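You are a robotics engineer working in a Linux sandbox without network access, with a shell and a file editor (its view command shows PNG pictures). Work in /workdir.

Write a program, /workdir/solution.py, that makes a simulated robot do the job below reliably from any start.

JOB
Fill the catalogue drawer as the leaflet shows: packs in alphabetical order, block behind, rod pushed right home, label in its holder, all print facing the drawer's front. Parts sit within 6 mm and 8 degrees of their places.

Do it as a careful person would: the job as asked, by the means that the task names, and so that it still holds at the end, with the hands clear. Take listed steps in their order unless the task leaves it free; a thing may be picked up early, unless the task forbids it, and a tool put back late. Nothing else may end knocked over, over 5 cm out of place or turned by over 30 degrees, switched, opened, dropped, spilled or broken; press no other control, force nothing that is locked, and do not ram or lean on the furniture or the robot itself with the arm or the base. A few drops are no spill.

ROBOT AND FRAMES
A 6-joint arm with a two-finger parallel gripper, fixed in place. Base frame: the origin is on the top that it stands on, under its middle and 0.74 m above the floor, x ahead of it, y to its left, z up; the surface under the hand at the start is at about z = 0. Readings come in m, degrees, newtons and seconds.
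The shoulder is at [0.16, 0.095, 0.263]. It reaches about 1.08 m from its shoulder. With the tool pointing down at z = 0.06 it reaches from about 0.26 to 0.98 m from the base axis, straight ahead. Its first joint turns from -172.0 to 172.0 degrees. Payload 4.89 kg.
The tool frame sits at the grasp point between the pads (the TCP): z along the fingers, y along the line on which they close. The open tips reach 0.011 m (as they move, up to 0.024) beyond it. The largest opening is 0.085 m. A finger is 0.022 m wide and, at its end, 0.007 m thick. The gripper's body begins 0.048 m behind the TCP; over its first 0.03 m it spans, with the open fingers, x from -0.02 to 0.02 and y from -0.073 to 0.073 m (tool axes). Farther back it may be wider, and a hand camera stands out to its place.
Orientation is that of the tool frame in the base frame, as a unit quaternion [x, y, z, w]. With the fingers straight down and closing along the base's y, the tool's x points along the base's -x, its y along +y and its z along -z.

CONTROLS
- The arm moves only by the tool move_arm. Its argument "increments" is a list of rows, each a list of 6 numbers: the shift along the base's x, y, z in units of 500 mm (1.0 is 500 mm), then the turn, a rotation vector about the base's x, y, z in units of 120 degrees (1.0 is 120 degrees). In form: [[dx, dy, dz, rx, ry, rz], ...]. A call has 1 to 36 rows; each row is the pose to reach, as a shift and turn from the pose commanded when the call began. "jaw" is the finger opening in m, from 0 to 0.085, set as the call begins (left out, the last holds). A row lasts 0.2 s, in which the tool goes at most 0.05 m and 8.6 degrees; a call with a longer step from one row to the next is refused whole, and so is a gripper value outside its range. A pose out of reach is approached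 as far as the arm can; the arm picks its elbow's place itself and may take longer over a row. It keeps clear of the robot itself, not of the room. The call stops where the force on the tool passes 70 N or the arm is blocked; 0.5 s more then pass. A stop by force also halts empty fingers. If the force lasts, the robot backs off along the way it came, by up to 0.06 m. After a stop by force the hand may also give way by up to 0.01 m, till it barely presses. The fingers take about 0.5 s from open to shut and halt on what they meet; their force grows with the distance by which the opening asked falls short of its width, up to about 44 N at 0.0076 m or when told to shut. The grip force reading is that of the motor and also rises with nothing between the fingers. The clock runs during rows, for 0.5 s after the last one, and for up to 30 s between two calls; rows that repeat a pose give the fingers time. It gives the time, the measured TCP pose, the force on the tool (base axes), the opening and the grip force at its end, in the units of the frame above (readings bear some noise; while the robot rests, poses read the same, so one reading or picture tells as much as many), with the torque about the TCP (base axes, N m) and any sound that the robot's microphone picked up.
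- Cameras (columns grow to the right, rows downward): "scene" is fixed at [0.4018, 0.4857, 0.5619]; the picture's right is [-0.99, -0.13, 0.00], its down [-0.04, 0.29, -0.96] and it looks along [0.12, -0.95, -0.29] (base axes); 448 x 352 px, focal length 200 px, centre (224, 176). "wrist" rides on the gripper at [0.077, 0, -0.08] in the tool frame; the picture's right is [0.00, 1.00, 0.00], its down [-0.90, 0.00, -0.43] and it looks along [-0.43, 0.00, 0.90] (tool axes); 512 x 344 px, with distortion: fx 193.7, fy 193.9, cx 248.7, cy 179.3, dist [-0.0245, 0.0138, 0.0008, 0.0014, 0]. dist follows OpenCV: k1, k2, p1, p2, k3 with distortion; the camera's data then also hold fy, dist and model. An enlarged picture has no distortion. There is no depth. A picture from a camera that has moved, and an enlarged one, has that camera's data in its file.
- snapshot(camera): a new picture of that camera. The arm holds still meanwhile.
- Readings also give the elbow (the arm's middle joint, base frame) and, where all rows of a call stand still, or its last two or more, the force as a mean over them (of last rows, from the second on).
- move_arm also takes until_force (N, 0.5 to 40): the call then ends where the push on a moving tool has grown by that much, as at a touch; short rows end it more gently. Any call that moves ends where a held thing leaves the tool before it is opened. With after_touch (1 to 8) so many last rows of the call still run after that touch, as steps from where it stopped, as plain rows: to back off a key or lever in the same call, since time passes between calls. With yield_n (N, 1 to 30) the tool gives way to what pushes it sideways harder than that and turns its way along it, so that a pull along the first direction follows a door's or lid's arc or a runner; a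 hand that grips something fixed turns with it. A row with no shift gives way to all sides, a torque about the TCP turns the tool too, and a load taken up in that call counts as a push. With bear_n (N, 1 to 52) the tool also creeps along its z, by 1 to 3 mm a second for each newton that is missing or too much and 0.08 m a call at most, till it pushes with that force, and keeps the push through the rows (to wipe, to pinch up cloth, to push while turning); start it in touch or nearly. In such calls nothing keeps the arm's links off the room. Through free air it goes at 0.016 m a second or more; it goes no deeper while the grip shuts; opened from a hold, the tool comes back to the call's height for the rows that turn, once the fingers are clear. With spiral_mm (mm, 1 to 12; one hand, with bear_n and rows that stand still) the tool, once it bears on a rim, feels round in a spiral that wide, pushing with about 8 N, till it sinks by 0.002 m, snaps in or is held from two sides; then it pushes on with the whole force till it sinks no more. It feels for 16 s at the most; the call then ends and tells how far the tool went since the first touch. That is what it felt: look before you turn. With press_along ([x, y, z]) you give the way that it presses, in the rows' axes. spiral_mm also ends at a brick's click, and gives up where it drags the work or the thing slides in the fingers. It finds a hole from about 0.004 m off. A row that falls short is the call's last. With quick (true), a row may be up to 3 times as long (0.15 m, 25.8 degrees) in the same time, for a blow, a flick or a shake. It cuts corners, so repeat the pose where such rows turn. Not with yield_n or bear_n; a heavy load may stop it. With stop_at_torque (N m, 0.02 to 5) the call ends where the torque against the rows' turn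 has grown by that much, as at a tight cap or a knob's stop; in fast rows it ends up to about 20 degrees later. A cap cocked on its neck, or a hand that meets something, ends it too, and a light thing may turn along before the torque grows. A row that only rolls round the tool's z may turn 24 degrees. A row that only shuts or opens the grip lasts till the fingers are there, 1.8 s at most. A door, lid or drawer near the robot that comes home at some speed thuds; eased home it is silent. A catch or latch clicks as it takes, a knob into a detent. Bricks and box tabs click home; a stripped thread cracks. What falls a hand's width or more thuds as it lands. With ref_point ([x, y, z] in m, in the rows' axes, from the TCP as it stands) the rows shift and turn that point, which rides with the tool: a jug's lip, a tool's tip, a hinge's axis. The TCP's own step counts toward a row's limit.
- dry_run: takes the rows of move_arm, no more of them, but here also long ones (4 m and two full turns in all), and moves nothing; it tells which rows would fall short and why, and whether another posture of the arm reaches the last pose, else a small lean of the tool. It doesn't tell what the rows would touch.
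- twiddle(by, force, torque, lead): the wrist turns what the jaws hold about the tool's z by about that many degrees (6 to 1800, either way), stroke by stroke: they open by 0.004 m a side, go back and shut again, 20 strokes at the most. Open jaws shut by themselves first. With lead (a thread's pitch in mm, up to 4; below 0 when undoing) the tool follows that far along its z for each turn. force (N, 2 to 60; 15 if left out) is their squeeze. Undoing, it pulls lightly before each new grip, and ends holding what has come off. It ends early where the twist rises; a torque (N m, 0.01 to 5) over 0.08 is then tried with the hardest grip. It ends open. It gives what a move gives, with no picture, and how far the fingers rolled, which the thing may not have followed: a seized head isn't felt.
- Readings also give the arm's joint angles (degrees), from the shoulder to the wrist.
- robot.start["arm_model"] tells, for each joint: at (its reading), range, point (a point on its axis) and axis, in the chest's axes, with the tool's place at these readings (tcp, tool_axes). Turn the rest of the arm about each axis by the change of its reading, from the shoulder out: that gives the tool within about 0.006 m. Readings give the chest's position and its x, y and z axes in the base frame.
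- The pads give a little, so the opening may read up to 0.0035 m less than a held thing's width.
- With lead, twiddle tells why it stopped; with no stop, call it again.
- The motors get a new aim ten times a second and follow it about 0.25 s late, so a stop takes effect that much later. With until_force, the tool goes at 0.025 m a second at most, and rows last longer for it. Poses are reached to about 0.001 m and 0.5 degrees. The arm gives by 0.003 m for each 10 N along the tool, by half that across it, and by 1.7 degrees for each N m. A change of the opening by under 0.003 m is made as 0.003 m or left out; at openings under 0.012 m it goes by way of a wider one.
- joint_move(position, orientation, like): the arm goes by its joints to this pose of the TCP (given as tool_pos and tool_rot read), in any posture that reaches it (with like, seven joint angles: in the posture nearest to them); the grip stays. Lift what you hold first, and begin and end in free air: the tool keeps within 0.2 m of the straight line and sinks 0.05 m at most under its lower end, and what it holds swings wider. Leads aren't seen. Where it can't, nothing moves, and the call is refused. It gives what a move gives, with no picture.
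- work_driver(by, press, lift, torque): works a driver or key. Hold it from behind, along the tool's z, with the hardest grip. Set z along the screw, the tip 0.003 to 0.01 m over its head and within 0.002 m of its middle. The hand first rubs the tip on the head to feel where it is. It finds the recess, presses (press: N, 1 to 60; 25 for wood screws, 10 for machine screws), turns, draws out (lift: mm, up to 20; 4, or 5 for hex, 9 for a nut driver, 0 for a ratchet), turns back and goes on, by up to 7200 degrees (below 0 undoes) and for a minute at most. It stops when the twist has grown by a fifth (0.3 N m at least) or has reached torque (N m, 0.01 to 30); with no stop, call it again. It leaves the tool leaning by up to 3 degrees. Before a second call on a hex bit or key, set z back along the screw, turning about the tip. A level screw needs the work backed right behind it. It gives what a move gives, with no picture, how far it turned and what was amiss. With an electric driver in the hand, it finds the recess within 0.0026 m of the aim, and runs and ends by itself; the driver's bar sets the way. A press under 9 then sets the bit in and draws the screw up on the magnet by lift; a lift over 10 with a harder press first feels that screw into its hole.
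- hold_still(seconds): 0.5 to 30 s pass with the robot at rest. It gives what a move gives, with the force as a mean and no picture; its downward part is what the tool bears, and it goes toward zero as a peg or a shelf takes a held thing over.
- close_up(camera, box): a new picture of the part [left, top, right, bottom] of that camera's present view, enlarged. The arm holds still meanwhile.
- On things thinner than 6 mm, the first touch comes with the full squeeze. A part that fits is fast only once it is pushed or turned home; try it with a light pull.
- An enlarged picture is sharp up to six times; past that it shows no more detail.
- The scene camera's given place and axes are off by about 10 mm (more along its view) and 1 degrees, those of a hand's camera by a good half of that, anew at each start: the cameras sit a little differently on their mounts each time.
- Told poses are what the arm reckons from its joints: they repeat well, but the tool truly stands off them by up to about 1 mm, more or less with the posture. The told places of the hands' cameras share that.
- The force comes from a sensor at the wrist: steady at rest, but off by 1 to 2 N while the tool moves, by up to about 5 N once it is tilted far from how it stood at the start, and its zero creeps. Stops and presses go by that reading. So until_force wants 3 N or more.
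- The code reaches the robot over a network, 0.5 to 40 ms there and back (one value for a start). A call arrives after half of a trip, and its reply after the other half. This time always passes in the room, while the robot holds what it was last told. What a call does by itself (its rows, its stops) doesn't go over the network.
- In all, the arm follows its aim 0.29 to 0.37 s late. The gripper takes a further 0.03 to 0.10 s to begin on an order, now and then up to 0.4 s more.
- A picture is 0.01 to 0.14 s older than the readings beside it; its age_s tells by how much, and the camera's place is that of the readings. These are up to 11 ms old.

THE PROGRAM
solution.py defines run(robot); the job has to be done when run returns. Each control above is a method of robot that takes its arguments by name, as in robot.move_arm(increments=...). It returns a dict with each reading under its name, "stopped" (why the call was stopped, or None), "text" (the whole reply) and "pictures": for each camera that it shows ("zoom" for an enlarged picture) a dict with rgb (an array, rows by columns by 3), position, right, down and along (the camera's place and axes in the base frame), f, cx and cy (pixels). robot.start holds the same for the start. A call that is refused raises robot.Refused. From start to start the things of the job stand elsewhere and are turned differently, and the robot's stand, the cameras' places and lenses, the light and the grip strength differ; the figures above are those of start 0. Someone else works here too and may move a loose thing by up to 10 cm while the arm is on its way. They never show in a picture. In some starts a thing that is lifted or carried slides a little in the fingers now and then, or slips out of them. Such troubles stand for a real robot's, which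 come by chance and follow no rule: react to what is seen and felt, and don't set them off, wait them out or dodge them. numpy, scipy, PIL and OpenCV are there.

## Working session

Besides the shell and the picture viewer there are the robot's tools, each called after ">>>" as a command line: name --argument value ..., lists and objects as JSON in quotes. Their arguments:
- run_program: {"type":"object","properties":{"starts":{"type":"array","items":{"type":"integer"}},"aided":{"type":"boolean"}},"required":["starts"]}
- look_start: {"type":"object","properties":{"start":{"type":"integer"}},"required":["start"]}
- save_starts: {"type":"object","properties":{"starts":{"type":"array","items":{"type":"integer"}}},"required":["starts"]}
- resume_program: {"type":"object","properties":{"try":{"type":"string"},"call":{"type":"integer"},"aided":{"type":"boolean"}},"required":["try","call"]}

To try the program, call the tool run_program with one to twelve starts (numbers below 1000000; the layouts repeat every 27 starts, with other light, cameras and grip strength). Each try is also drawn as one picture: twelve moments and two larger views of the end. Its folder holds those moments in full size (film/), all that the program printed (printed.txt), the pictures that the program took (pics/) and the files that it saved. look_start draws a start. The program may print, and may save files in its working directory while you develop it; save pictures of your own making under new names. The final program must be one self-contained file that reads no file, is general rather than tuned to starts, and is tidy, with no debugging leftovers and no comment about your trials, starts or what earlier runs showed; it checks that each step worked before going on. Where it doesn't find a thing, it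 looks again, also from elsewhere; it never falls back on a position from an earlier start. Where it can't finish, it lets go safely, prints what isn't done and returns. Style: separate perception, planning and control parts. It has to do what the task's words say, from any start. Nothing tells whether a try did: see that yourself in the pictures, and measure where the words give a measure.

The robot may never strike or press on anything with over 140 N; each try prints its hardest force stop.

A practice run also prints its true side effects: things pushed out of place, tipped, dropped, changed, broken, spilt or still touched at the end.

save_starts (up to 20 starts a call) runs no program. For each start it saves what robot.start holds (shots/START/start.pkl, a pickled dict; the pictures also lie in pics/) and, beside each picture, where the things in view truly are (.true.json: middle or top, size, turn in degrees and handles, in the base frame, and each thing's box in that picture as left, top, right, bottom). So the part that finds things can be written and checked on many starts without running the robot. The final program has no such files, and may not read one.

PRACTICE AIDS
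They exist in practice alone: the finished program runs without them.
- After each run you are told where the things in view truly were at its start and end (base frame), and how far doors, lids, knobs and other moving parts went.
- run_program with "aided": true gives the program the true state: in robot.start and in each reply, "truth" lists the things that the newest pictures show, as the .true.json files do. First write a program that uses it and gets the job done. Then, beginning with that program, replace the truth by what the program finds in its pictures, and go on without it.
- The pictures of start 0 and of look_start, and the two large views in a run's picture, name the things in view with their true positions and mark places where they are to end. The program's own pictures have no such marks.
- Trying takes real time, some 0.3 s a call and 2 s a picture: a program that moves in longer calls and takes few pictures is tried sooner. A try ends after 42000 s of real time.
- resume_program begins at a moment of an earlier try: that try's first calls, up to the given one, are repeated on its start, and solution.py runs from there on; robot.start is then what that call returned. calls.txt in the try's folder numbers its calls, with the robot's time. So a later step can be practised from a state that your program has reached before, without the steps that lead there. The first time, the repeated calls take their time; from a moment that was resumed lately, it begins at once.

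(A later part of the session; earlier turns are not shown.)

```bash
cd /workdir && ls && wc -l src/* && cat dev/build.sh && cat src/a_head.py src/b_shapes.py
```

```text
dev
pics
runs
shots
solution.py
src
start0
  107 src/a_head.py
  322 src/b_shapes.py
  423 src/c_vision.py
  485 src/d_plan.py
  297 src/e_control.py
  372 src/f_job.py
 2006 total
#!/bin/bash
# build.sh [extra files]: no argument gives the clean program
cd /workdir
if [ $# = 0 ]; then cat src/[a-z]_*.py | grep -v '#DEV' > solution.py; else cat src/[a-z]_*.py "$@" > solution.py; fi
python -c "import ast;ast.parse(open('solution.py').read())"
"""Fill a catalogue drawer: five card packs, the follower block, the rod, the label.

Parts of this file: geometry, shapes, perception, planning, control, the job.
Lengths are in metres and angles in degrees; a pose is a 4 x 4 matrix.
"""
import copy
import functools
import itertools

import cv2
import numpy as np
from scipy.spatial.transform import Rotation

MM = 0.001
UP = np.array([0.0, 0.0, 1.0])


class Setback(Exception):
    """A step did not work; it may be tried again once the things in doubt have been found anew."""

    def __init__(self, reason, *in_doubt):
        super().__init__(reason)
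        self.in_doubt = in_doubt


# ============================================================================
# Geometry
# ============================================================================

def frame(rotation=None, position=(0.0, 0.0, 0.0)):
    pose = np.eye(4)
    if rotation is not None:
        pose[:3, :3] = rotation
    pose[:3, 3] = position
    return pose


def shift(x=0.0, y=0.0, z=0.0):
    return frame(position=(x, y, z))


def turn(axis, degrees):
    i, j = {"x": (1, 2), "y": (2, 0), "z": (0, 1)}[axis]
    c, s = np.cos(np.radians(degrees)), np.sin(np.radians(degrees))
    pose = np.eye(4)
    pose[i, i], pose[i, j], pose[j, i], pose[j, j] = c, -s, s, c
    return pose


def inverse(pose):
    return np.linalg.inv(pose)


def apply(pose, points):
    return np.asarray(points) @ pose[:3, :3].T + pose[:3, 3]


def from_twist(twist):
    """Pose of a shift (m) and a rotation vector (radians)."""
    return frame(cv2.Rodrigues(np.array(twist[3:], float))[0], twist[:3])


def to_twist(pose):
    return np.r_[pose[:3, 3], Rotation.from_matrix(pose[:3, :3]).as_rotvec()]


def adjoint(pose):
    """Carries a small twist from the pose's own frame to its parent's."""
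    rotation = pose[:3, :3]
    lever = np.cross(np.eye(3), pose[:3, 3]) @ rotation
    return np.block([[rotation, lever], [np.zeros((3, 3)), rotation]])


def apart(first, second):
    """Distance and angle between two poses."""
    chord = np.linalg.norm(first[:3, :3] - second[:3, :3]) / np.sqrt(8)
    return np.linalg.norm(first[:3, 3] - second[:3, 3]), 2 * np.degrees(np.arcsin(min(chord, 1.0)))


def blend(first, second, share):
    twist = to_twist(inverse(first) @ second)
    return first @ from_twist(twist * share)


def bearing(vector):
    return np.degrees(np.arctan2(vector[1], vector[0]))


def wrap(degrees):
    return (degrees + 180.0) % 360.0 - 180.0


def unit(vector):
    return np.asarray(vector) / (np.linalg.norm(vector, axis=-1, keepdims=True) + 1e-12)


def about(pivot, move):
    """The move, carried out in the pivot's frame."""
    return pivot @ move @ inverse(pivot)


def upright(pose):
    """The pose set level on the table."""
    return shift(*pose[:2, 3]) @ turn("z", bearing(pose[:3, 0]))


DOWN = turn("y", 180)


# ============================================================================
# Shapes. Drawn in millimetres: x is the long side, print faces -y, z is up.
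# ============================================================================

class Shape:
    """Solid boxes, outline points and coloured surface spots of a rigid thing."""

    def __init__(self, spacing):
        self.spacing = spacing
        self.solids = np.zeros((0, 2, 3))
        self.points, self.tangents = np.zeros((0, 3)), np.zeros((0, 3))
        self.radii, self.glossy = np.zeros(0), np.zeros(0, bool)
        self.spots, self.materials = np.zeros((0, 3)), []

    def line(self, start, end, radii=(0, 0), glossy=False, spacing=None):
        start, end = np.array(start, float), np.array(end, float)
        count = max(1, round(np.linalg.norm(end - start) / (spacing or self.spacing)))
        share = (np.arange(count) + 0.5) / count
        self.points = np.vstack([self.points, (start + np.outer(share, end - start)) * MM])
        self.tangents = np.vstack([self.tangents, np.tile(unit(end - start), (count, 1))])
        self.radii = np.r_[self.radii, (radii[0] + share * (radii[1] - radii[0])) * MM]
        self.glossy = np.r_[self.glossy, np.full(count, glossy)]

    def path(self, *corners, **style):
        for start, end in zip(corners, corners[1:]):
            self.line(start, end, **style)

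    def solid(self, xs, ys, zs):
        self.solids = np.vstack([self.solids, [np.sort(np.array([xs, ys, zs], float)).T * MM]])
        return self

    def box(self, xs, ys, zs, **style):
        self.solid(xs, ys, zs)
        for i, j in itertools.product((0, 1), repeat=2):
            self.line((xs[0], ys[i], zs[j]), (xs[1], ys[i], zs[j]), **style)
            self.line((xs[i], ys[0], zs[j]), (xs[i], ys[1], zs[j]), **style)
            self.line((xs[i], ys[j], zs[0]), (xs[i], ys[j], zs[1]), **style)

    def ring(self, y, z, radius, count=10):
        angles = np.linspace(0, 2 * np.pi, count + 1)
        radius /= np.cos(np.pi / count)
        self.path(*[(radius * np.cos(a), y, z + radius * np.sin(a)) for a in angles], spacing=4 * radius)

    def barrel(self, start, end, first, last, spacing=None):
        """Both flanks of a round brass piece with these radii at its ends."""
        for side in (-1, 1):
            self.line(start, end, (side * first, side * last), True, spacing)

    def paint(self, material, xs, ys, zs):
        spots = np.array(list(itertools.product(xs, ys, zs))) * MM
        self.spots = np.vstack([self.spots, spots])
        self.materials += [material] * len(spots)

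    @property
    def corners(self):
        return np.array(list(itertools.product(*zip(self.solids[:, 0].min(0), self.solids[:, 1].max(0)))))

    @property
    def middle(self):
        return self.corners.mean(0)

    @property
    def radius(self):
        return np.linalg.norm(self.corners[0] - self.middle)


PACK_COLOURS = ("red", "yellow", "green", "blue", "purple")  # A-D, E-H, I-M, N-R, S-Z
PACK_THICKNESS, PACK_HEIGHT, BLOCK_HEIGHT = 24 * MM, 76 * MM, 96 * MM
FLOOR, INNER_FRONT, INNER_BACK, FRONT_HEIGHT = 6 * MM, 18 * MM, 169.3 * MM, 96 * MM
HOLE_HEIGHT, HOLDER_SEAT, HOLDER_MIDDLE = 17 * MM, 65 * MM, -1.85 * MM
ROD_HALF, KNOB_LENGTH, LABEL_HEIGHT = 97 * MM, 18 * MM, 32 * MM


def tab_place(rank):
    """The tab on the front cover steps to the right with the pack's rank in the alphabet."""
    return (25 * rank - 50) * MM


def pack_shape(rank):
    shape, colour, tab = Shape(4), PACK_COLOURS[rank], tab_place(rank) / MM
    shape.box((-62.5, 62.5), (-12, 12), (0, 76))
    shape.solid((tab - 12.4, tab + 12.4), (-12, -9.8), (75, 92))
    for y in (-12, -9.8):
        shape.path((tab - 12.4, y, 76), (tab - 12.4, y, 92), (tab + 12.4, y, 92), (tab + 12.4, y, 76))
    for side in (-1, 1):
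        y = side * 10.5
        shape.path((-62.5, y, 0), (-62.5, y, 76), (62.5, y, 76), (62.5, y, 0))
        shape.ring(side * 12, 11, 4, 8)
    for z in (27, 31):
        shape.path((-62.6, -12, z), (62.6, -12, z), (62.6, 12, z), (-62.6, 12, z), (-62.6, -12, z), spacing=8)
    shape.path((-27.7, -12, 38.7), (27.7, -12, 38.7), (27.7, -12, 68.8), (-27.7, -12, 68.8), (-27.7, -12, 38.7))
    shape.paint("cards", range(-56, 57, 14), (-4, 4), [76])
    shape.paint("cards", (-62.5, 62.5), [0], (15, 45, 65))
    shape.paint(colour, (-55, -40, 40, 55), (-12, 12), (15, 42, 55, 68))
    shape.paint(colour, (-24, 24), [12], (43, 50, 57, 64))
    shape.paint("paper", (-24, 24), [-12], (43, 50, 57, 64))
    shape.paint(colour, (tab - 6, tab + 6), [-9.8], (81, 87))
    return shape


def block_shape():
    shape = Shape(4)
    shape.box((-62.5, 62.5), (-12, 12), (0, 52))
    shape.box((-15.8, 15.8), (-8.6, 8.6), (52, 95.6), glossy=True)
    shape.paint("walnut", (-55, -42, -28, 28, 42, 55), (-5, 5), [52])
    shape.paint("walnut", range(-54, 55, 27), (-12, 12), (20, 42))
    shape.paint("brass", (-9, 0, 9), [0], [96])
    shape.paint("brass", (-8, 8), (-9, 9), (62, 74, 86))
    shape.paint("brass", (-16, 16), [0], (62, 74, 86))
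    return shape


def drawer_shape():
    """The origin is at the foot of the front's outer face."""
    shape = Shape(6)
    shape.box((-76, 76), (0, 18), (0, 96), spacing=4)
    shape.box((-65, 65), (169.3, 177.3), (0, 58))
    shape.solid((-66, 66), (17, 170), (0, 5.5))
    shape.path((-65, 18, 5.5), (65, 18, 5.5), (65, 169.3, 5.5), (-65, 169.3, 5.5), (-65, 18, 5.5), spacing=12)
    shape.box((-30, 30), (-5.4, 0), (61, 65))
    for side in (-1, 1):
        shape.box((side * 65, side * 72), (18, 177.3), (0, 58))
        shape.box((side * 30, side * 34), (-5.4, 0), (65, 95), spacing=4)
        shape.box((side * 25, side * 30), (-5.4, -3.7), (65, 94))
    shape.solid((-8, 8), (-22, -12), (40, 56))
    shape.ring(-19, 48, 10, 12)
    shape.ring(-0.2, 17, 7, 12)
    shape.ring(-0.2, 17, 3.15, 8)
    shape.paint("front", range(-66, 67, 12), [9], [96])
    shape.paint("front", (-64, -48, 48, 64), [0], (25, 50, 75))
    shape.paint("front", (-50, -20, 20, 50), [18], (65, 85))
    shape.paint("oak", (-68.5, 68.5), range(30, 170, 25), [58])
    shape.paint("oak", range(-50, 51, 25), [173.3], [58])
    shape.paint("oak", (-35, 0, 35), (55, 95, 135), [6])
    shape.paint("brass", (-3, 3), [-17], [57.5])
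    return shape


def rod_shape():
    """The point is at +x, the knob at -x."""
    shape = Shape(2.5)
    for wide, high in ((5.5, 5.5), (7.3, 3), (3, 7.3)):
        shape.solid((-95, -81), (-wide, wide), (-high, high))
    shape.solid((-97, -79), (-4, 4), (-4, 4))
    shape.solid((-79, 96.5), (-0.4, 0.4), (-0.4, 0.4))
    shape.barrel((-95, 0, 0), (-81, 0, 0), 8, 8, 1.2)
    shape.barrel((-76, 0, 0), (92, 0, 0), 2.36, 2.36, 3.5)
    shape.barrel((92, 0, 0), (97, 0, 0), 2.36, 0.75, 0.6)
    for x, radius in ((-97, 6), (-95, 8), (-81, 8), (-79, 6)):
        shape.path(*[(x, radius * np.cos(a), radius * np.sin(a)) for a in np.linspace(0, 2 * np.pi, 21)], glossy=True)
    shape.paint("brass", range(-70, 93, 9), [0], [0.5])
    shape.paint("brass", (-93, -88, -83), (-4.5, 0, 4.5), [6])
    return shape


def rest_shape():
    shape = Shape(4)
    shape.box((-70, 70), (-17, 17), (0, 6))
    for end in (-1, 1):
        shape.solid((end * 60, end * 67), (-9, 9), (6, 17.4))
        for side in (-1, 1):
            shape.box((end * 60, end * 67), (side * 3.2, side * 9), (6, 23))
    shape.paint("brown", range(-54, 55, 18), (-11, 11), [6])
    return shape


def label_shape():
    shape = Shape(2)
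    shape.box((-29, 29), (-1, 1), (0, 32))
    shape.paint("cards", range(-24, 25, 8), [0], [32])
    shape.paint("paper", (-26, 26), [-1], (10, 15, 20))
    shape.paint("red", (-20, 0, 20), [-1], [29.5])
    return shape


def stand_shape():
    shape = Shape(3)
    shape.box((-24, 24), (-16, 16), (0, 5.5))
    for side in (-1, 1):
        shape.box((-24, 24), (side * 1.3, side * 9), (5.5, 12.7))
    shape.paint("brown", (-18, -6, 6, 18), (-12, 12), [5.5])
    shape.paint("brown", (-18, -6, 6, 18), (-6, 6), [12.7])
    return shape


def leaflet_shape():
    """The sheet lies in z = 0; the solid also stands for the easel under it."""
    shape = Shape(12).solid((-210, 210), (0, 305), (-190, 0))
    shape.path((-210, 0, 0), (210, 0, 0), (210, 305, 0), (-210, 305, 0), (-210, 0, 0))
    shape.paint("paper", range(-200, 201, 50), (8, 85, 160, 240, 290), [0])
    return shape


def tip_reach(gap):
    """How far the fingertips stand beyond the TCP at this opening."""
    return np.sqrt(0.0571 ** 2 - (gap / 2 - 0.0058) ** 2) - 0.0328


def hand_shape(gap):
    """The gripper in the tool frame, with the edges of its pads."""
    shape, half, tip = Shape(1.5), gap / 2 / MM + 0.2, tip_reach(gap) / MM
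    for side in (-1, 1):
        shape.solid((-11, 11), (side * half, side * (half + 6.7)), (tip - 37.5, tip))
        shape.solid((-8, 8), (side * (half + 6), side * (half + 15)), (tip - 45, tip - 5))
        shape.solid((-20, 20), (side * (half + 2), side * (half + 36)), (-75, tip - 38))
        shape.solid((-20, 20), (side * min(half + 2, half / 2 + 4), side * 74), (-90, tip - 55))
        shape.line((-11, side * half, tip - 36), (-11, side * half, tip - 4))
        shape.line((-8, side * half, tip - 0.2), (8, side * half, tip - 0.2), spacing=0.8)
        shape.line((11, side * (half + 1.55), tip - 30), (11, side * (half + 1.55), tip - 4))
        shape.line((11, side * (half + 6.7), tip - 30), (11, side * (half + 6.7), tip - 4))
    return shape.solid((-20, 20), (-30, 30), (-90, -57))


FLAT = (shift(z=12 * MM) @ turn("x", 90), shift(z=12 * MM) @ turn("x", -90))
ON_END = (shift(z=62.5 * MM) @ turn("y", 90), shift(z=62.5 * MM) @ turn("y", -90))
HALF_TURNS = tuple(about(shift(z=PACK_HEIGHT / 2), turn(axis, 180)) for axis in "xyz")


class Thing:
    """A named thing, and where it was last seen.

    stances and fallen are the ways in which it rests on the table;
    lookalikes are the turns that leave most of its outline as it is.
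    """

    def __init__(self, name, shape, marks, stances=(np.eye(4),), fallen=(), lookalikes=(), enough=0.4):
        self.name, self.shape, self.marks, self.stances, self.fallen = name, shape, marks, stances, fallen
        self.lookalikes, self.enough = lookalikes, enough
        self.pose = self.holder = None

    @property
    def middle(self):
        return apply(self.pose, self.shape.middle)


class World:
    """Everything on the table that the job is about."""

    def __init__(self):
        self.drawer = Thing("drawer", drawer_shape(), ("front", "oak"), enough=0.3)
        self.packs = [Thing(f"{colour} pack", pack_shape(rank), (colour, colour, "cards"), fallen=FLAT + ON_END,
                            lookalikes=HALF_TURNS) for rank, colour in enumerate(PACK_COLOURS)]
        self.block = Thing("block", block_shape(), ("walnut", "brass"), fallen=(FLAT[0], ON_END[0]))
        self.rod = Thing("rod", rod_shape(), ("brass",), (shift(z=20 * MM), shift(z=5.3 * MM) @ turn("y", 1.85)),
                         enough=0.33)
        self.rest = Thing("rod rest", rest_shape(), ("brown",))
        self.label = Thing("label", label_shape(), ("paper", "brown"), (shift(z=6 * MM),))
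        self.stand = Thing("label stand", stand_shape(), ("brown",))
        self.leaflet = Thing("leaflet", leaflet_shape(), ("paper", "paper", "walnut"), (turn("x", 60),))
        self.plinth = Thing("robot stand", Shape(10).solid((-140, 140), (-210, 140), (78, 100)), ())
        self.plinth.shape.solid((-5, 125), (-65, 65), (100, 330))
        self.plinth.pose = np.eye(4)
        self.things = [self.drawer, self.leaflet, *self.packs, self.block, self.rest, self.rod,
                       self.stand, self.label, self.plinth]
        self.rod.holder, self.label.holder = self.rest, self.stand
        self.filed, self.table = [], []

    @property
    def rod_depth(self):
        """How far the rod's point is past the face of the drawer's front."""
        return apply(inverse(self.drawer.pose) @ self.rod.pose, (ROD_HALF, 0, 0))[1]

    def put(self, thing, pose):
        """Notes a new pose; the drawer takes its contents along."""
        if thing is self.drawer:
            for part in self.filed:
                part.pose = pose @ inverse(thing.pose) @ part.pose
        thing.pose = pose

    def with_(self, thing):
        """The thing and those that it lies in or holds."""
        for group in ([self.drawer, *self.filed], [self.rod, self.rest], [self.label, self.stand]):
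            if thing in group:
                return group
        return [thing]

    def solids(self, *but):
        return [(thing.pose, thing.shape.solids) for thing in self.things
                if thing.pose is not None and thing not in but]

    def figure(self, thing):
        """The thing's shape and the solids that may hide it; the drawer's contents count as its own."""
        contents, shape = self.filed if thing is self.drawer else [], copy.copy(thing.shape)
        for part in contents:
            boxes = np.sort(apply(inverse(thing.pose) @ part.pose, part.shape.solids), axis=1)
            shape.solids = np.vstack([shape.solids, boxes])
        return shape, self.solids(thing, *contents)

    def bounds(self):
        """The pole on the robot's stand, and the wall behind the leaflet."""
        bounds = [(np.eye(4), np.array([[[-0.115, -0.195, 0], [-0.065, -0.145, 1.5]]]))]
        if self.leaflet.pose is not None:
            bounds.append((upright(self.leaflet.pose), np.array([[[-2, 0.19, 0], [2, 0.6, 2]]])))
        return bounds

    def in_work_area(self, places):
        """Within the arm's reach, round the drawer, and not behind the leaflet."""
        inside = np.linalg.norm(places[..., :2], axis=-1) < 1.2
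        if self.drawer.pose is not None:
            inside &= np.linalg.norm(places - self.drawer.middle, axis=-1) < 0.75
        if self.leaflet.pose is not None:
            inside &= apply(inverse(upright(self.leaflet.pose)), places)[..., 1] < 0.15
        return inside

    def ground(self, place):
        """The height of what a thing at this place rests on."""
        if self.drawer.pose is None:
            return 0
        x, y, _ = apply(inverse(self.drawer.pose), place)
        return FLOOR if abs(x) < 65 * MM and INNER_FRONT < y < INNER_BACK else 0

    def is_plausible(self, thing, pose):
        """The leaflet faces the drawer; all else lies in the work area, and not inside something."""
        if thing is self.leaflet:
            return apply(inverse(upright(pose)), self.drawer.middle)[1] < 0
        points, buried = apply(pose, thing.shape.points), 0
        for other, boxes in self.solids(thing, *self.filed):
            local = apply(inverse(other), points)[:, None]
            buried += ((local > boxes[:, 0]) & (local < boxes[:, 1])).all(2).any(1).mean()
        return buried < 0.2 and points[:, 2].min() > -6 * MM and self.in_work_area(apply(pose, thing.shape.middle))
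```

```bash
cd /workdir && cat src/c_vision.py
```

```text
# ============================================================================
# Perception
# ============================================================================

# Mean and spread of log brightness, log red/green and log blue/green, against the table's.
MATERIALS = {
    "table": ((-0.10, 0.00, 0.00), (0.30, 0.025, 0.04)),
    "grey": ((-0.40, -0.12, 0.22), (0.70, 0.035, 0.05)),
    "red": ((-0.55, 0.62, 0.06), (0.35, 0.14, 0.06)),
    "yellow": ((-0.15, 0.05, -0.68), (0.40, 0.04, 0.17)),
    "green": ((-0.35, -0.55, -0.23), (0.25, 0.12, 0.06)),
    "blue": ((-0.85, -0.37, 0.54), (0.40, 0.10, 0.11)),
    "purple": ((-0.38, 0.23, 0.66), (0.35, 0.07, 0.14)),
    "cards": ((0.27, -0.07, 0.06), (0.22, 0.02, 0.03)),
    "paper": ((0.28, -0.09, 0.13), (0.22, 0.025, 0.04)),
    "walnut": ((-0.95, 0.16, 0.03), (0.30, 0.08, 0.06)),
    "brass": ((-0.65, 0.18, -0.60), (0.55, 0.10, 0.25)),
    "front": ((-0.45, 0.25, -0.27), (0.22, 0.04, 0.07)),
    "oak": ((-0.12, 0.09, -0.10), (0.28, 0.03, 0.04)),
    "brown": ((-0.87, 0.18, -0.12), (0.33, 0.045, 0.075)),
}
MATERIAL_INDEX = {name: index for index, name in enumerate(MATERIALS)}
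DIRECTIONS = 12


def hidden(points, eye, solids):
    """Which of the points lie behind one of the boxes, seen from the eye."""
    covered = np.zeros(len(points), bool)
    for pose, boxes in solids:
        back = inverse(pose)
        origin = apply(back, eye)
        rate = 1 / (apply(back, points) - origin + 1e-12)[:, None, :]
        near, far = (boxes[:, 0] + 1e-4 - origin) * rate, (boxes[:, 1] - 1e-4 - origin) * rate
        enter, leave = np.minimum(near, far).max(2), np.maximum(near, far).min(2)
        covered |= (np.maximum(enter, 0) < np.minimum(leave, 1)).any(1)
    return covered


class Lens:
    """The hand camera: its place on the tool, the true offset from that place, its colour cast."""

    def __init__(self, picture, tool):
        self.f, self.centre = picture["f"], np.array([picture["cx"], picture["cy"]])
        self.size = np.array(picture["rgb"].shape[1::-1])
        self.mounts = [inverse(tool) @ self.told_pose(picture)]
        self.offset = np.eye(4)
        self.table_tone = np.zeros(3)

    @staticmethod
    def told_pose(picture):
        axes = np.array([picture["right"], picture["down"], picture["along"]]).T
        return frame(Rotation.from_matrix(axes).as_matrix(), picture["position"])

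    @property
    def mount(self):
        return from_twist(np.mean([to_twist(mount) for mount in self.mounts[-12:]], axis=0)) @ self.offset

    def window(self, tool, points, border=0.012):
        """The part of the camera's view that holds these points, as a box for a close-up."""
        local = apply(inverse(tool @ self.mount), points)
        depth = np.maximum(local[:, 2:], 0.02)
        pixels = local[:, :2] / depth * self.f + self.centre
        low = np.clip((pixels - border * self.f / depth).min(0), 0, self.size)
        high = np.clip((pixels + border * self.f / depth).max(0), 0, self.size)
        half = self.size / 2 * np.clip(((high - low) / self.size).max(), 0.17, 1)
        middle = np.clip((low + high) / 2, half, self.size - half)
        return [int(round(value)) for value in np.r_[middle - half, middle + half]]

    def learn_table(self, shots):
        """The table is the commonest warm colour in view."""
        tones = np.vstack([shot.tone[::4, ::4].reshape(-1, 3) for shot in shots])
        tones = tones[tones[:, 0] > np.percentile(tones[:, 0], 35)]
        warmth = tones[:, 1] - tones[:, 2]
        self.table_tone = np.median(tones[warmth > np.mean(np.percentile(warmth, [4, 90]))], axis=0)


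class Shot:
    """One picture of the hand camera, free of distortion, with the hand's state at that time."""

    def __init__(self, picture, lens, tool, gap):
        self.lens, self.told, self.tool = lens, lens.told_pose(picture), tool
        self.hand = hand_shape(gap)
        self.f, self.centre = picture["f"], np.array([picture["cx"], picture["cy"]]) - 0.5
        rgb = np.asarray(picture["rgb"], np.float32)
        self.size = np.array(rgb.shape[1::-1])
        if picture.get("dist") is not None:
            given = np.array([[self.f, 0, self.centre[0]], [0, picture["fy"], self.centre[1]], [0, 0, 1]])
            square = given.copy()
            square[1, 1] = self.f
            maps = cv2.initUndistortRectifyMap(given, np.array(picture["dist"], float), None, square,
                                               tuple(self.size.tolist()), cv2.CV_32FC1)
            rgb = cv2.remap(rgb, *maps, cv2.INTER_CUBIC, borderMode=cv2.BORDER_REPLICATE).clip(0)
        self.rgb = cv2.GaussianBlur(rgb, (0, 0), 0.6)
        self.tone = self.tone_of(self.rgb)
        self._distances = self._beliefs = None

    @staticmethod
    def tone_of(rgb):
        red, green, blue = np.moveaxis(np.log(rgb + 8), -1, 0)
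        return np.stack([(red + green + blue) / 3, red - green, blue - green], axis=-1)

    @property
    def eye(self):
        return self.told @ self.lens.offset

    def project(self, points):
        local = apply(inverse(self.eye), points)
        return local[..., :2] / np.maximum(local[..., 2:], 1e-3) * self.f + self.centre

    def shows(self, points, solids=()):
        pixels = self.project(points)
        inside = np.all((pixels > 3) & (pixels < self.size - 4), axis=1)
        inside[inside] = ~hidden(points[inside], self.eye[:3, 3], [*solids, (self.tool, self.hand.solids)])
        return inside

    def mask(self, solids):
        """1 where the picture shows neither the hand nor one of the boxes."""
        free = np.ones(self.size[::-1], np.float32)
        for pose, boxes in [*solids, (self.tool, self.hand.solids)]:
            for box in boxes:
                corners = apply(pose, list(itertools.product(*box.T)))
                corners[:, 2] = corners[:, 2].clip(0)
                if apply(inverse(self.eye), corners)[:, 2].min() > 0.01:
                    cv2.fillConvexPoly(free, cv2.convexHull(np.int32(self.project(corners).round())), 0)
        return cv2.erode(free, np.ones((3, 3)))

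    @property
    def distances(self):
        """For each edge direction, how many pixels away the nearest such edge is."""
        if self._distances is None:
            tone = cv2.GaussianBlur(self.tone, (0, 0), 0.7) * np.float32([1, 1.6, 1.3])
            across, down = cv2.Scharr(tone, -1, 1, 0) / 32, cv2.Scharr(tone, -1, 0, 1) / 32
            xx, yy, xy = (across ** 2).sum(2), (down ** 2).sum(2), (across * down).sum(2)
            angle = 0.5 * np.arctan2(cv2.blur(2 * xy, (3, 3)), cv2.blur(xx - yy, (3, 3)))
            strength = np.sqrt(xx + yy)
            grain = cv2.medianBlur(np.clip(strength * 4000, 0, 255).astype(np.uint8), 31) / 4000
            strength = np.minimum(1000 * strength / np.clip(2 * grain, 0.012, 0.035), 30000)
            edges = cv2.Canny((strength * np.cos(angle)).astype(np.int16), (strength * np.sin(angle)).astype(np.int16),
                              1000, 1900, L2gradient=True) > 0
            turns = np.arange(DIRECTIONS) * np.pi / DIRECTIONS
            self._distances = np.array([
                cv2.distanceTransform(np.uint8(~(edges & (np.abs(np.sin(angle - a)) < 0.3))), cv2.DIST_L2, 3)
                for a in turns]).clip(0, 1000)
        return self._distances

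    @property
    def beliefs(self):
        """For each material, how well each pixel's colour agrees with it, from 0 to 1."""
        if self._beliefs is None:
            tone = self.tone - self.lens.table_tone.astype(np.float32)
            odds = np.array([(1 + (((tone - np.float32(mean)) / np.float32(spread)) ** 2).sum(2) / 6) ** -4.5
                             / np.float32(np.prod(spread)) for mean, spread in MATERIALS.values()])
            self._beliefs = np.sqrt(odds / odds.max(0))
        return self._beliefs


class Aspect:
    """What one shot can show of a shape near a given pose."""

    def __init__(self, shot, shape, pose, solids, most=None):
        self.shot = shot
        eye = apply(inverse(pose), shot.eye[:3, 3])
        outward = unit(np.cross(shape.tangents, shape.points - eye))
        points = shape.points + outward * shape.radii[:, None]
        solids = [*solids, (pose, shape.solids)]
        chosen = np.arange(len(points))[::1 + len(points) // (3 * most) if most else 1]
        chosen = chosen[shot.shows(apply(pose, points[chosen]), solids)]
        self.points, self.tangents, self.glossy = points[chosen], shape.tangents[chosen], shape.glossy[chosen]
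        self.weights = np.linalg.norm(np.cross(self.tangents, unit(self.points - eye)), axis=1)
        seen = shot.shows(apply(pose, shape.spots), solids)
        self.spots = shape.spots[seen]
        self.materials = np.array([MATERIAL_INDEX[name] for name in shape.materials], int)[seen]
        self.scale = shot.f / np.linalg.norm(eye - shape.middle)

    def _pixels(self, views, points):
        local = views[:, :3, :3] @ points.T + views[:, :3, 3:]
        return local[:, :2] / np.maximum(local[:, 2:], 1e-3) * self.shot.f + self.shot.centre[:, None]

    def _cells(self, pixels):
        cells = np.clip(pixels + 0.5, 0, self.shot.size[:, None] - 1).astype(int)
        return cells[:, 1], cells[:, 0]

    def tally(self, poses, tolerance):
        """For each pose: the sums of agreement with the picture's edges and with its colours."""
        views = inverse(self.shot.eye) @ poses
        pixels = self._pixels(views, self.points)
        run = self._pixels(views, self.points + MM * self.tangents) - pixels
        direction = np.rint(np.arctan2(run[:, 0], -run[:, 1]) / np.pi * DIRECTIONS).astype(int) % DIRECTIONS
        distance = self.shot.distances[(direction, *self._cells(pixels))]
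        edges = np.maximum(0, 1 - distance / (2 + tolerance * self.scale)) @ self.weights
        colours = self.shot.beliefs[(self.materials, *self._cells(self._pixels(views, self.spots)))].sum(1)
        return np.array([edges, colours])

    def measure(self, pose, reach):
        """For each outline point: the way in pixels to the nearest edge, its weight, its rate per twist."""
        view = inverse(self.shot.eye) @ pose
        local = apply(view, self.points)
        pixels = self._pixels(view[None], self.points)[0].T
        along = unit(self._pixels(view[None], self.points + 0.1 * MM * self.tangents)[0].T - pixels)
        normal = along[:, ::-1] * (1, -1)
        steps = np.arange(-np.ceil(reach) - 1.5, np.ceil(reach) + 1.6, 0.5)
        grid = (pixels[:, None, None] + normal[:, None, None] * steps[:, None, None]
                + along[:, None, None] * np.linspace(-2.4, 2.4, 5)[:, None]).reshape(len(pixels), -1, 2)
        strip = cv2.remap(self.shot.rgb, grid.astype(np.float32), None, cv2.INTER_CUBIC, borderMode=cv2.BORDER_REPLICATE)
        strip = strip.reshape(len(pixels), len(steps), -1, 3).mean(2).clip(0)
        plain = np.linalg.norm(strip[:, 2:] - strip[:, :-2], axis=2) / (strip.mean((1, 2))[:, None] + 40)
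        tone = Shot.tone_of(strip)
        tinted = np.linalg.norm((tone[:, 2:] - tone[:, :-2])[..., 1:], axis=2)
        slope = np.where(self.glossy[:, None], tinted, plain)
        before, here, after = slope[:, :-2], slope[:, 1:-1], slope[:, 2:]
        offsets = steps[2:-2] + np.clip(0.25 * (after - before) / (2 * here - before - after + 1e-9), -0.25, 0.25)
        firmness = here ** 2 / (here ** 2 + 0.04 ** 2 + (0.25 * slope.max(1, keepdims=True)) ** 2)
        merit = ((here >= before) & (here > after)) * firmness * np.exp(-1.5 * (offsets / reach) ** 2)
        rows, best = np.arange(len(pixels)), merit.argmax(1)
        pull = np.c_[normal, -(normal * local[:, :2]).sum(1) / local[:, 2]] * (self.shot.f / local[:, 2:])
        pull = pull @ view[:3, :3]
        return offsets[rows, best], merit[rows, best] * self.weights, np.c_[pull, np.cross(self.points, pull)]


def agreement(aspects, poses, tolerance):
    """From 0 to 1, how well the shape at each pose explains the shots."""
    edges, colours = sum(aspect.tally(poses, tolerance) for aspect in aspects)
    edges = edges / (sum(aspect.weights.sum() for aspect in aspects) + 4)
    spots = sum(len(aspect.spots) for aspect in aspects)
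    return edges * (0.25 + 0.75 * (colours + 0.5) / (spots + 1))


def likeness(shots, shape, pose, solids=()):
    return agreement([Aspect(shot, shape, pose, solids) for shot in shots], pose[None], 0)[0]


def search(shots, shape, seeds, spans, solids=(), keep=3, steps=5):
    """Coarse-to-fine search near each (pose, pivot) seed.

    spans tell how far the pose may be off, as a twist about the pivot, a frame on the shape.
    Returns the best (agreement, pose, pivot) of the most promising seeds, best first.
    """
    spans = np.array(spans, float)
    lever = np.r_[1, 1, 1, [shape.radius] * 3]
    first = max((spans * lever).max() / steps, 0.4 * MM)
    counts = np.ceil(spans * lever / first - 1e-9).astype(int)
    grid = np.array(list(itertools.product(*[range(-n, n + 1) for n in counts]))) * spans / np.maximum(counts, 1)
    around = np.array(list(itertools.product(*[(-1, 0, 1) if n else (0,) for n in counts]))) / lever

    def rank(aspects, pose, pivot, twists, tolerance):
        moves = np.tile(np.eye(4), (len(twists), 1, 1))
        moves[:, :3, :3], moves[:, :3, 3] = Rotation.from_rotvec(twists[:, 3:]).as_matrix(), twists[:, :3]
        poses = pose @ pivot @ moves @ inverse(pivot)
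        scores = agreement(aspects, poses, tolerance)
        order = np.argsort(-scores)[:3 * steps]
        return scores[order[0]], poses[order[0]], twists[order]

    def aspects_at(pose, most):
        return [Aspect(shot, shape, pose, solids, most) for shot in shots]

    rough = [(*rank(aspects_at(pose, 70), pose, pivot, grid, first), pose, pivot) for pose, pivot in seeds]
    found = []
    for _, best, twists, pose, pivot in sorted(rough, key=lambda entry: -entry[0])[:keep]:
        aspects, step = aspects_at(best, 200), first
        while step * max(aspect.scale for aspect in aspects) > 0.8:
            step /= 2
            twists = np.unique((twists[:, None] + around * step).reshape(-1, 6).round(7), axis=0)
            _, best, twists = rank(aspects, pose, pivot, twists, step)
        found.append((likeness(shots, shape, best, solids), best, pivot))
    return sorted(found, key=lambda entry: -entry[0])


def evidence(shot, shape, pose, solids, reach):
    """Normal equations for a twist of the pose that lays the outline on the shot's edges."""
    aspect = Aspect(shot, shape, pose, solids)
    if not len(aspect.points):
        return np.zeros((6, 6)), np.zeros(6)
    offsets, weights, rates = aspect.measure(pose, reach)
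    weighted = rates.T * weights / 0.6 ** 2
    return weighted @ rates, weighted @ offsets


def refine(shots, shape, pose, pivot, spreads, solids=()):
    """The pose to a fraction of a pixel; spreads bound each part of a twist about the pivot."""
    carry = adjoint(pivot) * np.array(spreads)
    total = np.zeros(6)
    for reach in (3.0, 2.5, 2.0, 1.5, 1.5, 1.2, 1.2):
        parts = [evidence(shot, shape, pose, solids, reach) for shot in shots]
        matrix, vector = sum(part[0] for part in parts), sum(part[1] for part in parts)
        step = np.linalg.solve(carry.T @ matrix @ carry + np.eye(6), carry.T @ vector - total)
        total += step
        pose = pose @ pivot @ from_twist(step * spreads) @ inverse(pivot)
    return pose


def fit_in_hand(shots, shape, in_hand, slide):
    """How the shape sits in the tool frame: as thought, unless a slide between the pads explains the shots better."""
    tool, pivot, fits = shots[0].tool, inverse(in_hand) @ shift(z=0.018), []
    for spans, steps, bonus in (([0.003, 0.001, 0.0012, 0, 0.015, 0.008], 4, 0.04),
                                ([0.002, 0.001, slide[1] / 2, slide[3], 0, 0], 6, 0),
                                ([slide[0], 0.001, slide[1], 0, slide[2], 0.008], 12, 0)):
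        pose = search(shots, shape, [(tool @ in_hand, pivot)], spans, steps=steps)[0][1]
        pose = refine(shots, shape, pose, pivot, [0.002, 0.0005, 0.001, 0.005, 0.01, 0.005])
        fits.append((likeness(shots, shape, pose) + bonus, pose))
    score, pose = max(fits, key=lambda fit: fit[0])
    return score, inverse(tool) @ pose


def on_table(way, angle):
    return np.array([way, way, 0, 0, 0, np.radians(angle)])


def calibrate_on_fingers(shot):
    """Shifts the camera on its mount till the pads are seen where they are."""
    lens = shot.lens
    seen = search([shot], shot.hand, [(shot.tool, np.eye(4))], [0.022, 0.016, 0.026, 0, 0, 0])[0][1]
    seen = refine([shot], shot.hand, seen, np.eye(4), [0.01] * 3 + [0.005] * 3)
    lens.offset = inverse(shot.told) @ shot.tool @ inverse(seen) @ shot.eye


def calibrate_on_thing(fingers, shots, shape, pose, solids):
    """Sets the camera's offset so that a thing is seen at one place on the table from all sides.

    Returns that pose, or None if the shots do not agree on one.
    """
    lens, links, pivot = fingers.lens, [], frame(position=shape.middle)

    def link(shot, figure, seen, screens, play):
        middle = frame(position=figure.middle)
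        seen = refine([shot], figure, seen, middle, [0.004] * 3 + [0.015] * 3, screens)
        weight = evidence(shot, figure, seen, screens, 1.2)[0]
        slack = adjoint(middle) * np.repeat(play, 3)
        links.append((shot, inverse(shot.eye) @ seen, np.linalg.solve(np.eye(6) + weight @ slack @ slack.T, weight)))
        return likeness([shot], figure, seen, screens)

    link(fingers, fingers.hand, fingers.tool, (), (0.2 * MM, 0.01))
    for shot in shots:
        seen = search([shot], shape, [(pose, pivot)], [0.012, 0.012, 0.004, 0, 0, 0.04], solids)[0][1]
        if link(shot, shape, seen, solids, (0.4 * MM, 0.002)) < 0.25:
            return None
    spreads = np.array([0.01] * 3 + [0.012] * 3 + [0.1, 0.1, 0.0005, 0.001, 0.001, 1])
    offset, total = lens.offset, np.r_[to_twist(lens.offset), np.zeros(6)]
    for softness in (1e6, 1e3, 100, 30, 30, 30):
        matrix, vector = np.diag(spreads ** -2), -total / spreads ** 2
        for shot, view, weight in links:
            rate = np.c_[-adjoint(inverse(view)), np.eye(6) * (shot is not fingers)]
            error = to_twist(inverse(shot.tool if shot is fingers else pose) @ shot.told @ offset @ view)
            weight = weight / (1 + error @ weight @ error / softness)
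            matrix, vector = matrix + rate.T @ weight @ rate, vector + rate.T @ weight @ error
        step = np.linalg.solve(matrix, vector)
        offset, pose, total = offset @ from_twist(step[:6]), pose @ from_twist(step[6:]), total + step
    misses = [apply(shot.told @ offset @ view - pose, shape.middle)[:2] for shot, view, _ in links[1:]]
    log('calibration', tw(offset), np.linalg.norm(misses, axis=1) * 1000)  #DEV
    if np.linalg.norm(misses, axis=1).max() > 2.5 * MM:
        return None
    lens.offset = offset
    return pose


def colour_peaks(shots, thing, world, count):
    """Places on the table where several shots show the thing's colours together."""
    cell, corner, cells = 0.01, np.array([-0.3, -1.15]), (150, 230)
    height = apply(thing.stances[0], thing.shape.middle)[2]
    plane = np.array([[cell, 0, corner[0]], [0, cell, corner[1]], [0, 0, height], [0, 0, 1]])
    places = np.dstack([*np.meshgrid(*map(np.arange, cells)), np.ones(cells[::-1])]) @ plane[:3].T
    votes = voters = 0
    for shot in shots:
        free = shot.mask(world.figure(thing)[1])
        layers = np.dstack([free] + [free * shot.beliefs[MATERIAL_INDEX[mark]] ** 2 for mark in thing.marks])
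        camera = np.array([[shot.f, 0, shot.centre[0]], [0, shot.f, shot.centre[1]], [0, 0, 1]])
        layers = cv2.warpPerspective(cv2.blur(layers, (5, 5)), camera @ inverse(shot.eye)[:3] @ plane, cells,
                                     flags=cv2.WARP_INVERSE_MAP | cv2.INTER_LINEAR)
        layers = cv2.GaussianBlur(layers, (0, 0), (0.01 + thing.shape.radius / 6) / cell)
        local = apply(inverse(shot.eye), places)
        say = layers[..., 0] * (local[..., 2] > 0) * (0.55 / np.linalg.norm(local, axis=2)) ** 3
        votes += say * np.prod(layers[..., 1:] / (layers[..., :1] + 0.05), axis=2).clip(0) ** (0.5 / len(thing.marks))
        voters += say
    score = votes / (voters + 0.3) * world.in_work_area(places)
    peaks = []
    for _ in range(count):
        peaks.append(places.reshape(-1, 3)[score.argmax()])
        score[np.linalg.norm(places - peaks[-1], axis=2) < 0.03 + 0.4 * thing.shape.radius] = -1
    return peaks


def best_shots(shots, place, solids, count=3):
    """The nearest shots that have this place in view."""
    near = place + 0.03 * np.vstack([np.eye(3), -np.eye(3)[:2]])
    showing = [shot for shot in shots if shot.shows(near, solids).sum() >= 2]
    return sorted(showing, key=lambda shot: np.linalg.norm(shot.eye[:3, 3] - place))[:count]


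def level_pivot(shape, pose):
    """A frame on the shape, at its middle, whose z points up when the shape has this pose."""
    return inverse(pose) @ shift(*apply(pose, shape.middle)) @ turn("z", bearing(pose[:3, 0]))


def search_round(shots, shape, place, stances, solids, ground=0):
    """Searches all headings of a shape that rests near this place."""
    seeds = []
    for stance, heading in itertools.product(stances, range(0, 360, 30)):
        pose = shift(*place[:2], ground) @ turn("z", heading) @ shift(*-apply(stance, shape.middle)[:2]) @ stance
        seeds.append((pose, level_pivot(shape, pose)))
    return search(shots, shape, seeds, on_table(0.012 + 0.4 * shape.radius, 15), solids, keep=3 + len(stances))


def find(shots, thing, world, stances, count=5):
    """Likely poses of a thing that may rest anywhere on the table, the likeliest first."""
    found, (shape, solids) = [], world.figure(thing)
    for peak in colour_peaks(shots, thing, world, count):
        showing = best_shots(shots, peak, solids)
        found += search_round(showing, shape, peak, stances, solids) if showing else []
    poses = []
    for _, pose, _ in sorted(found, key=lambda entry: -entry[0]):
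        if world.is_plausible(thing, pose) and all(
                np.linalg.norm(apply(pose - other, thing.shape.middle)) > 0.04 for other in poses):
            poses.append(pose)
    return poses


def stripe_shows(shot, pose):
    """Whether the label's face that is turned to the camera has the red stripe of the printed side."""
    side = np.sign(apply(inverse(pose), shot.eye[:3, 3])[1])
    grid = np.array([[(x, side, z) for x in range(-24, 25, 3)] for z in np.arange(24, 33, 0.5)]) * MM
    redness = cv2.remap(shot.tone[..., 1], np.float32(shot.project(apply(pose, grid))), None, cv2.INTER_LINEAR)
    return np.median(redness.max(0)) - shot.lens.table_tone[1] > 0.35
```

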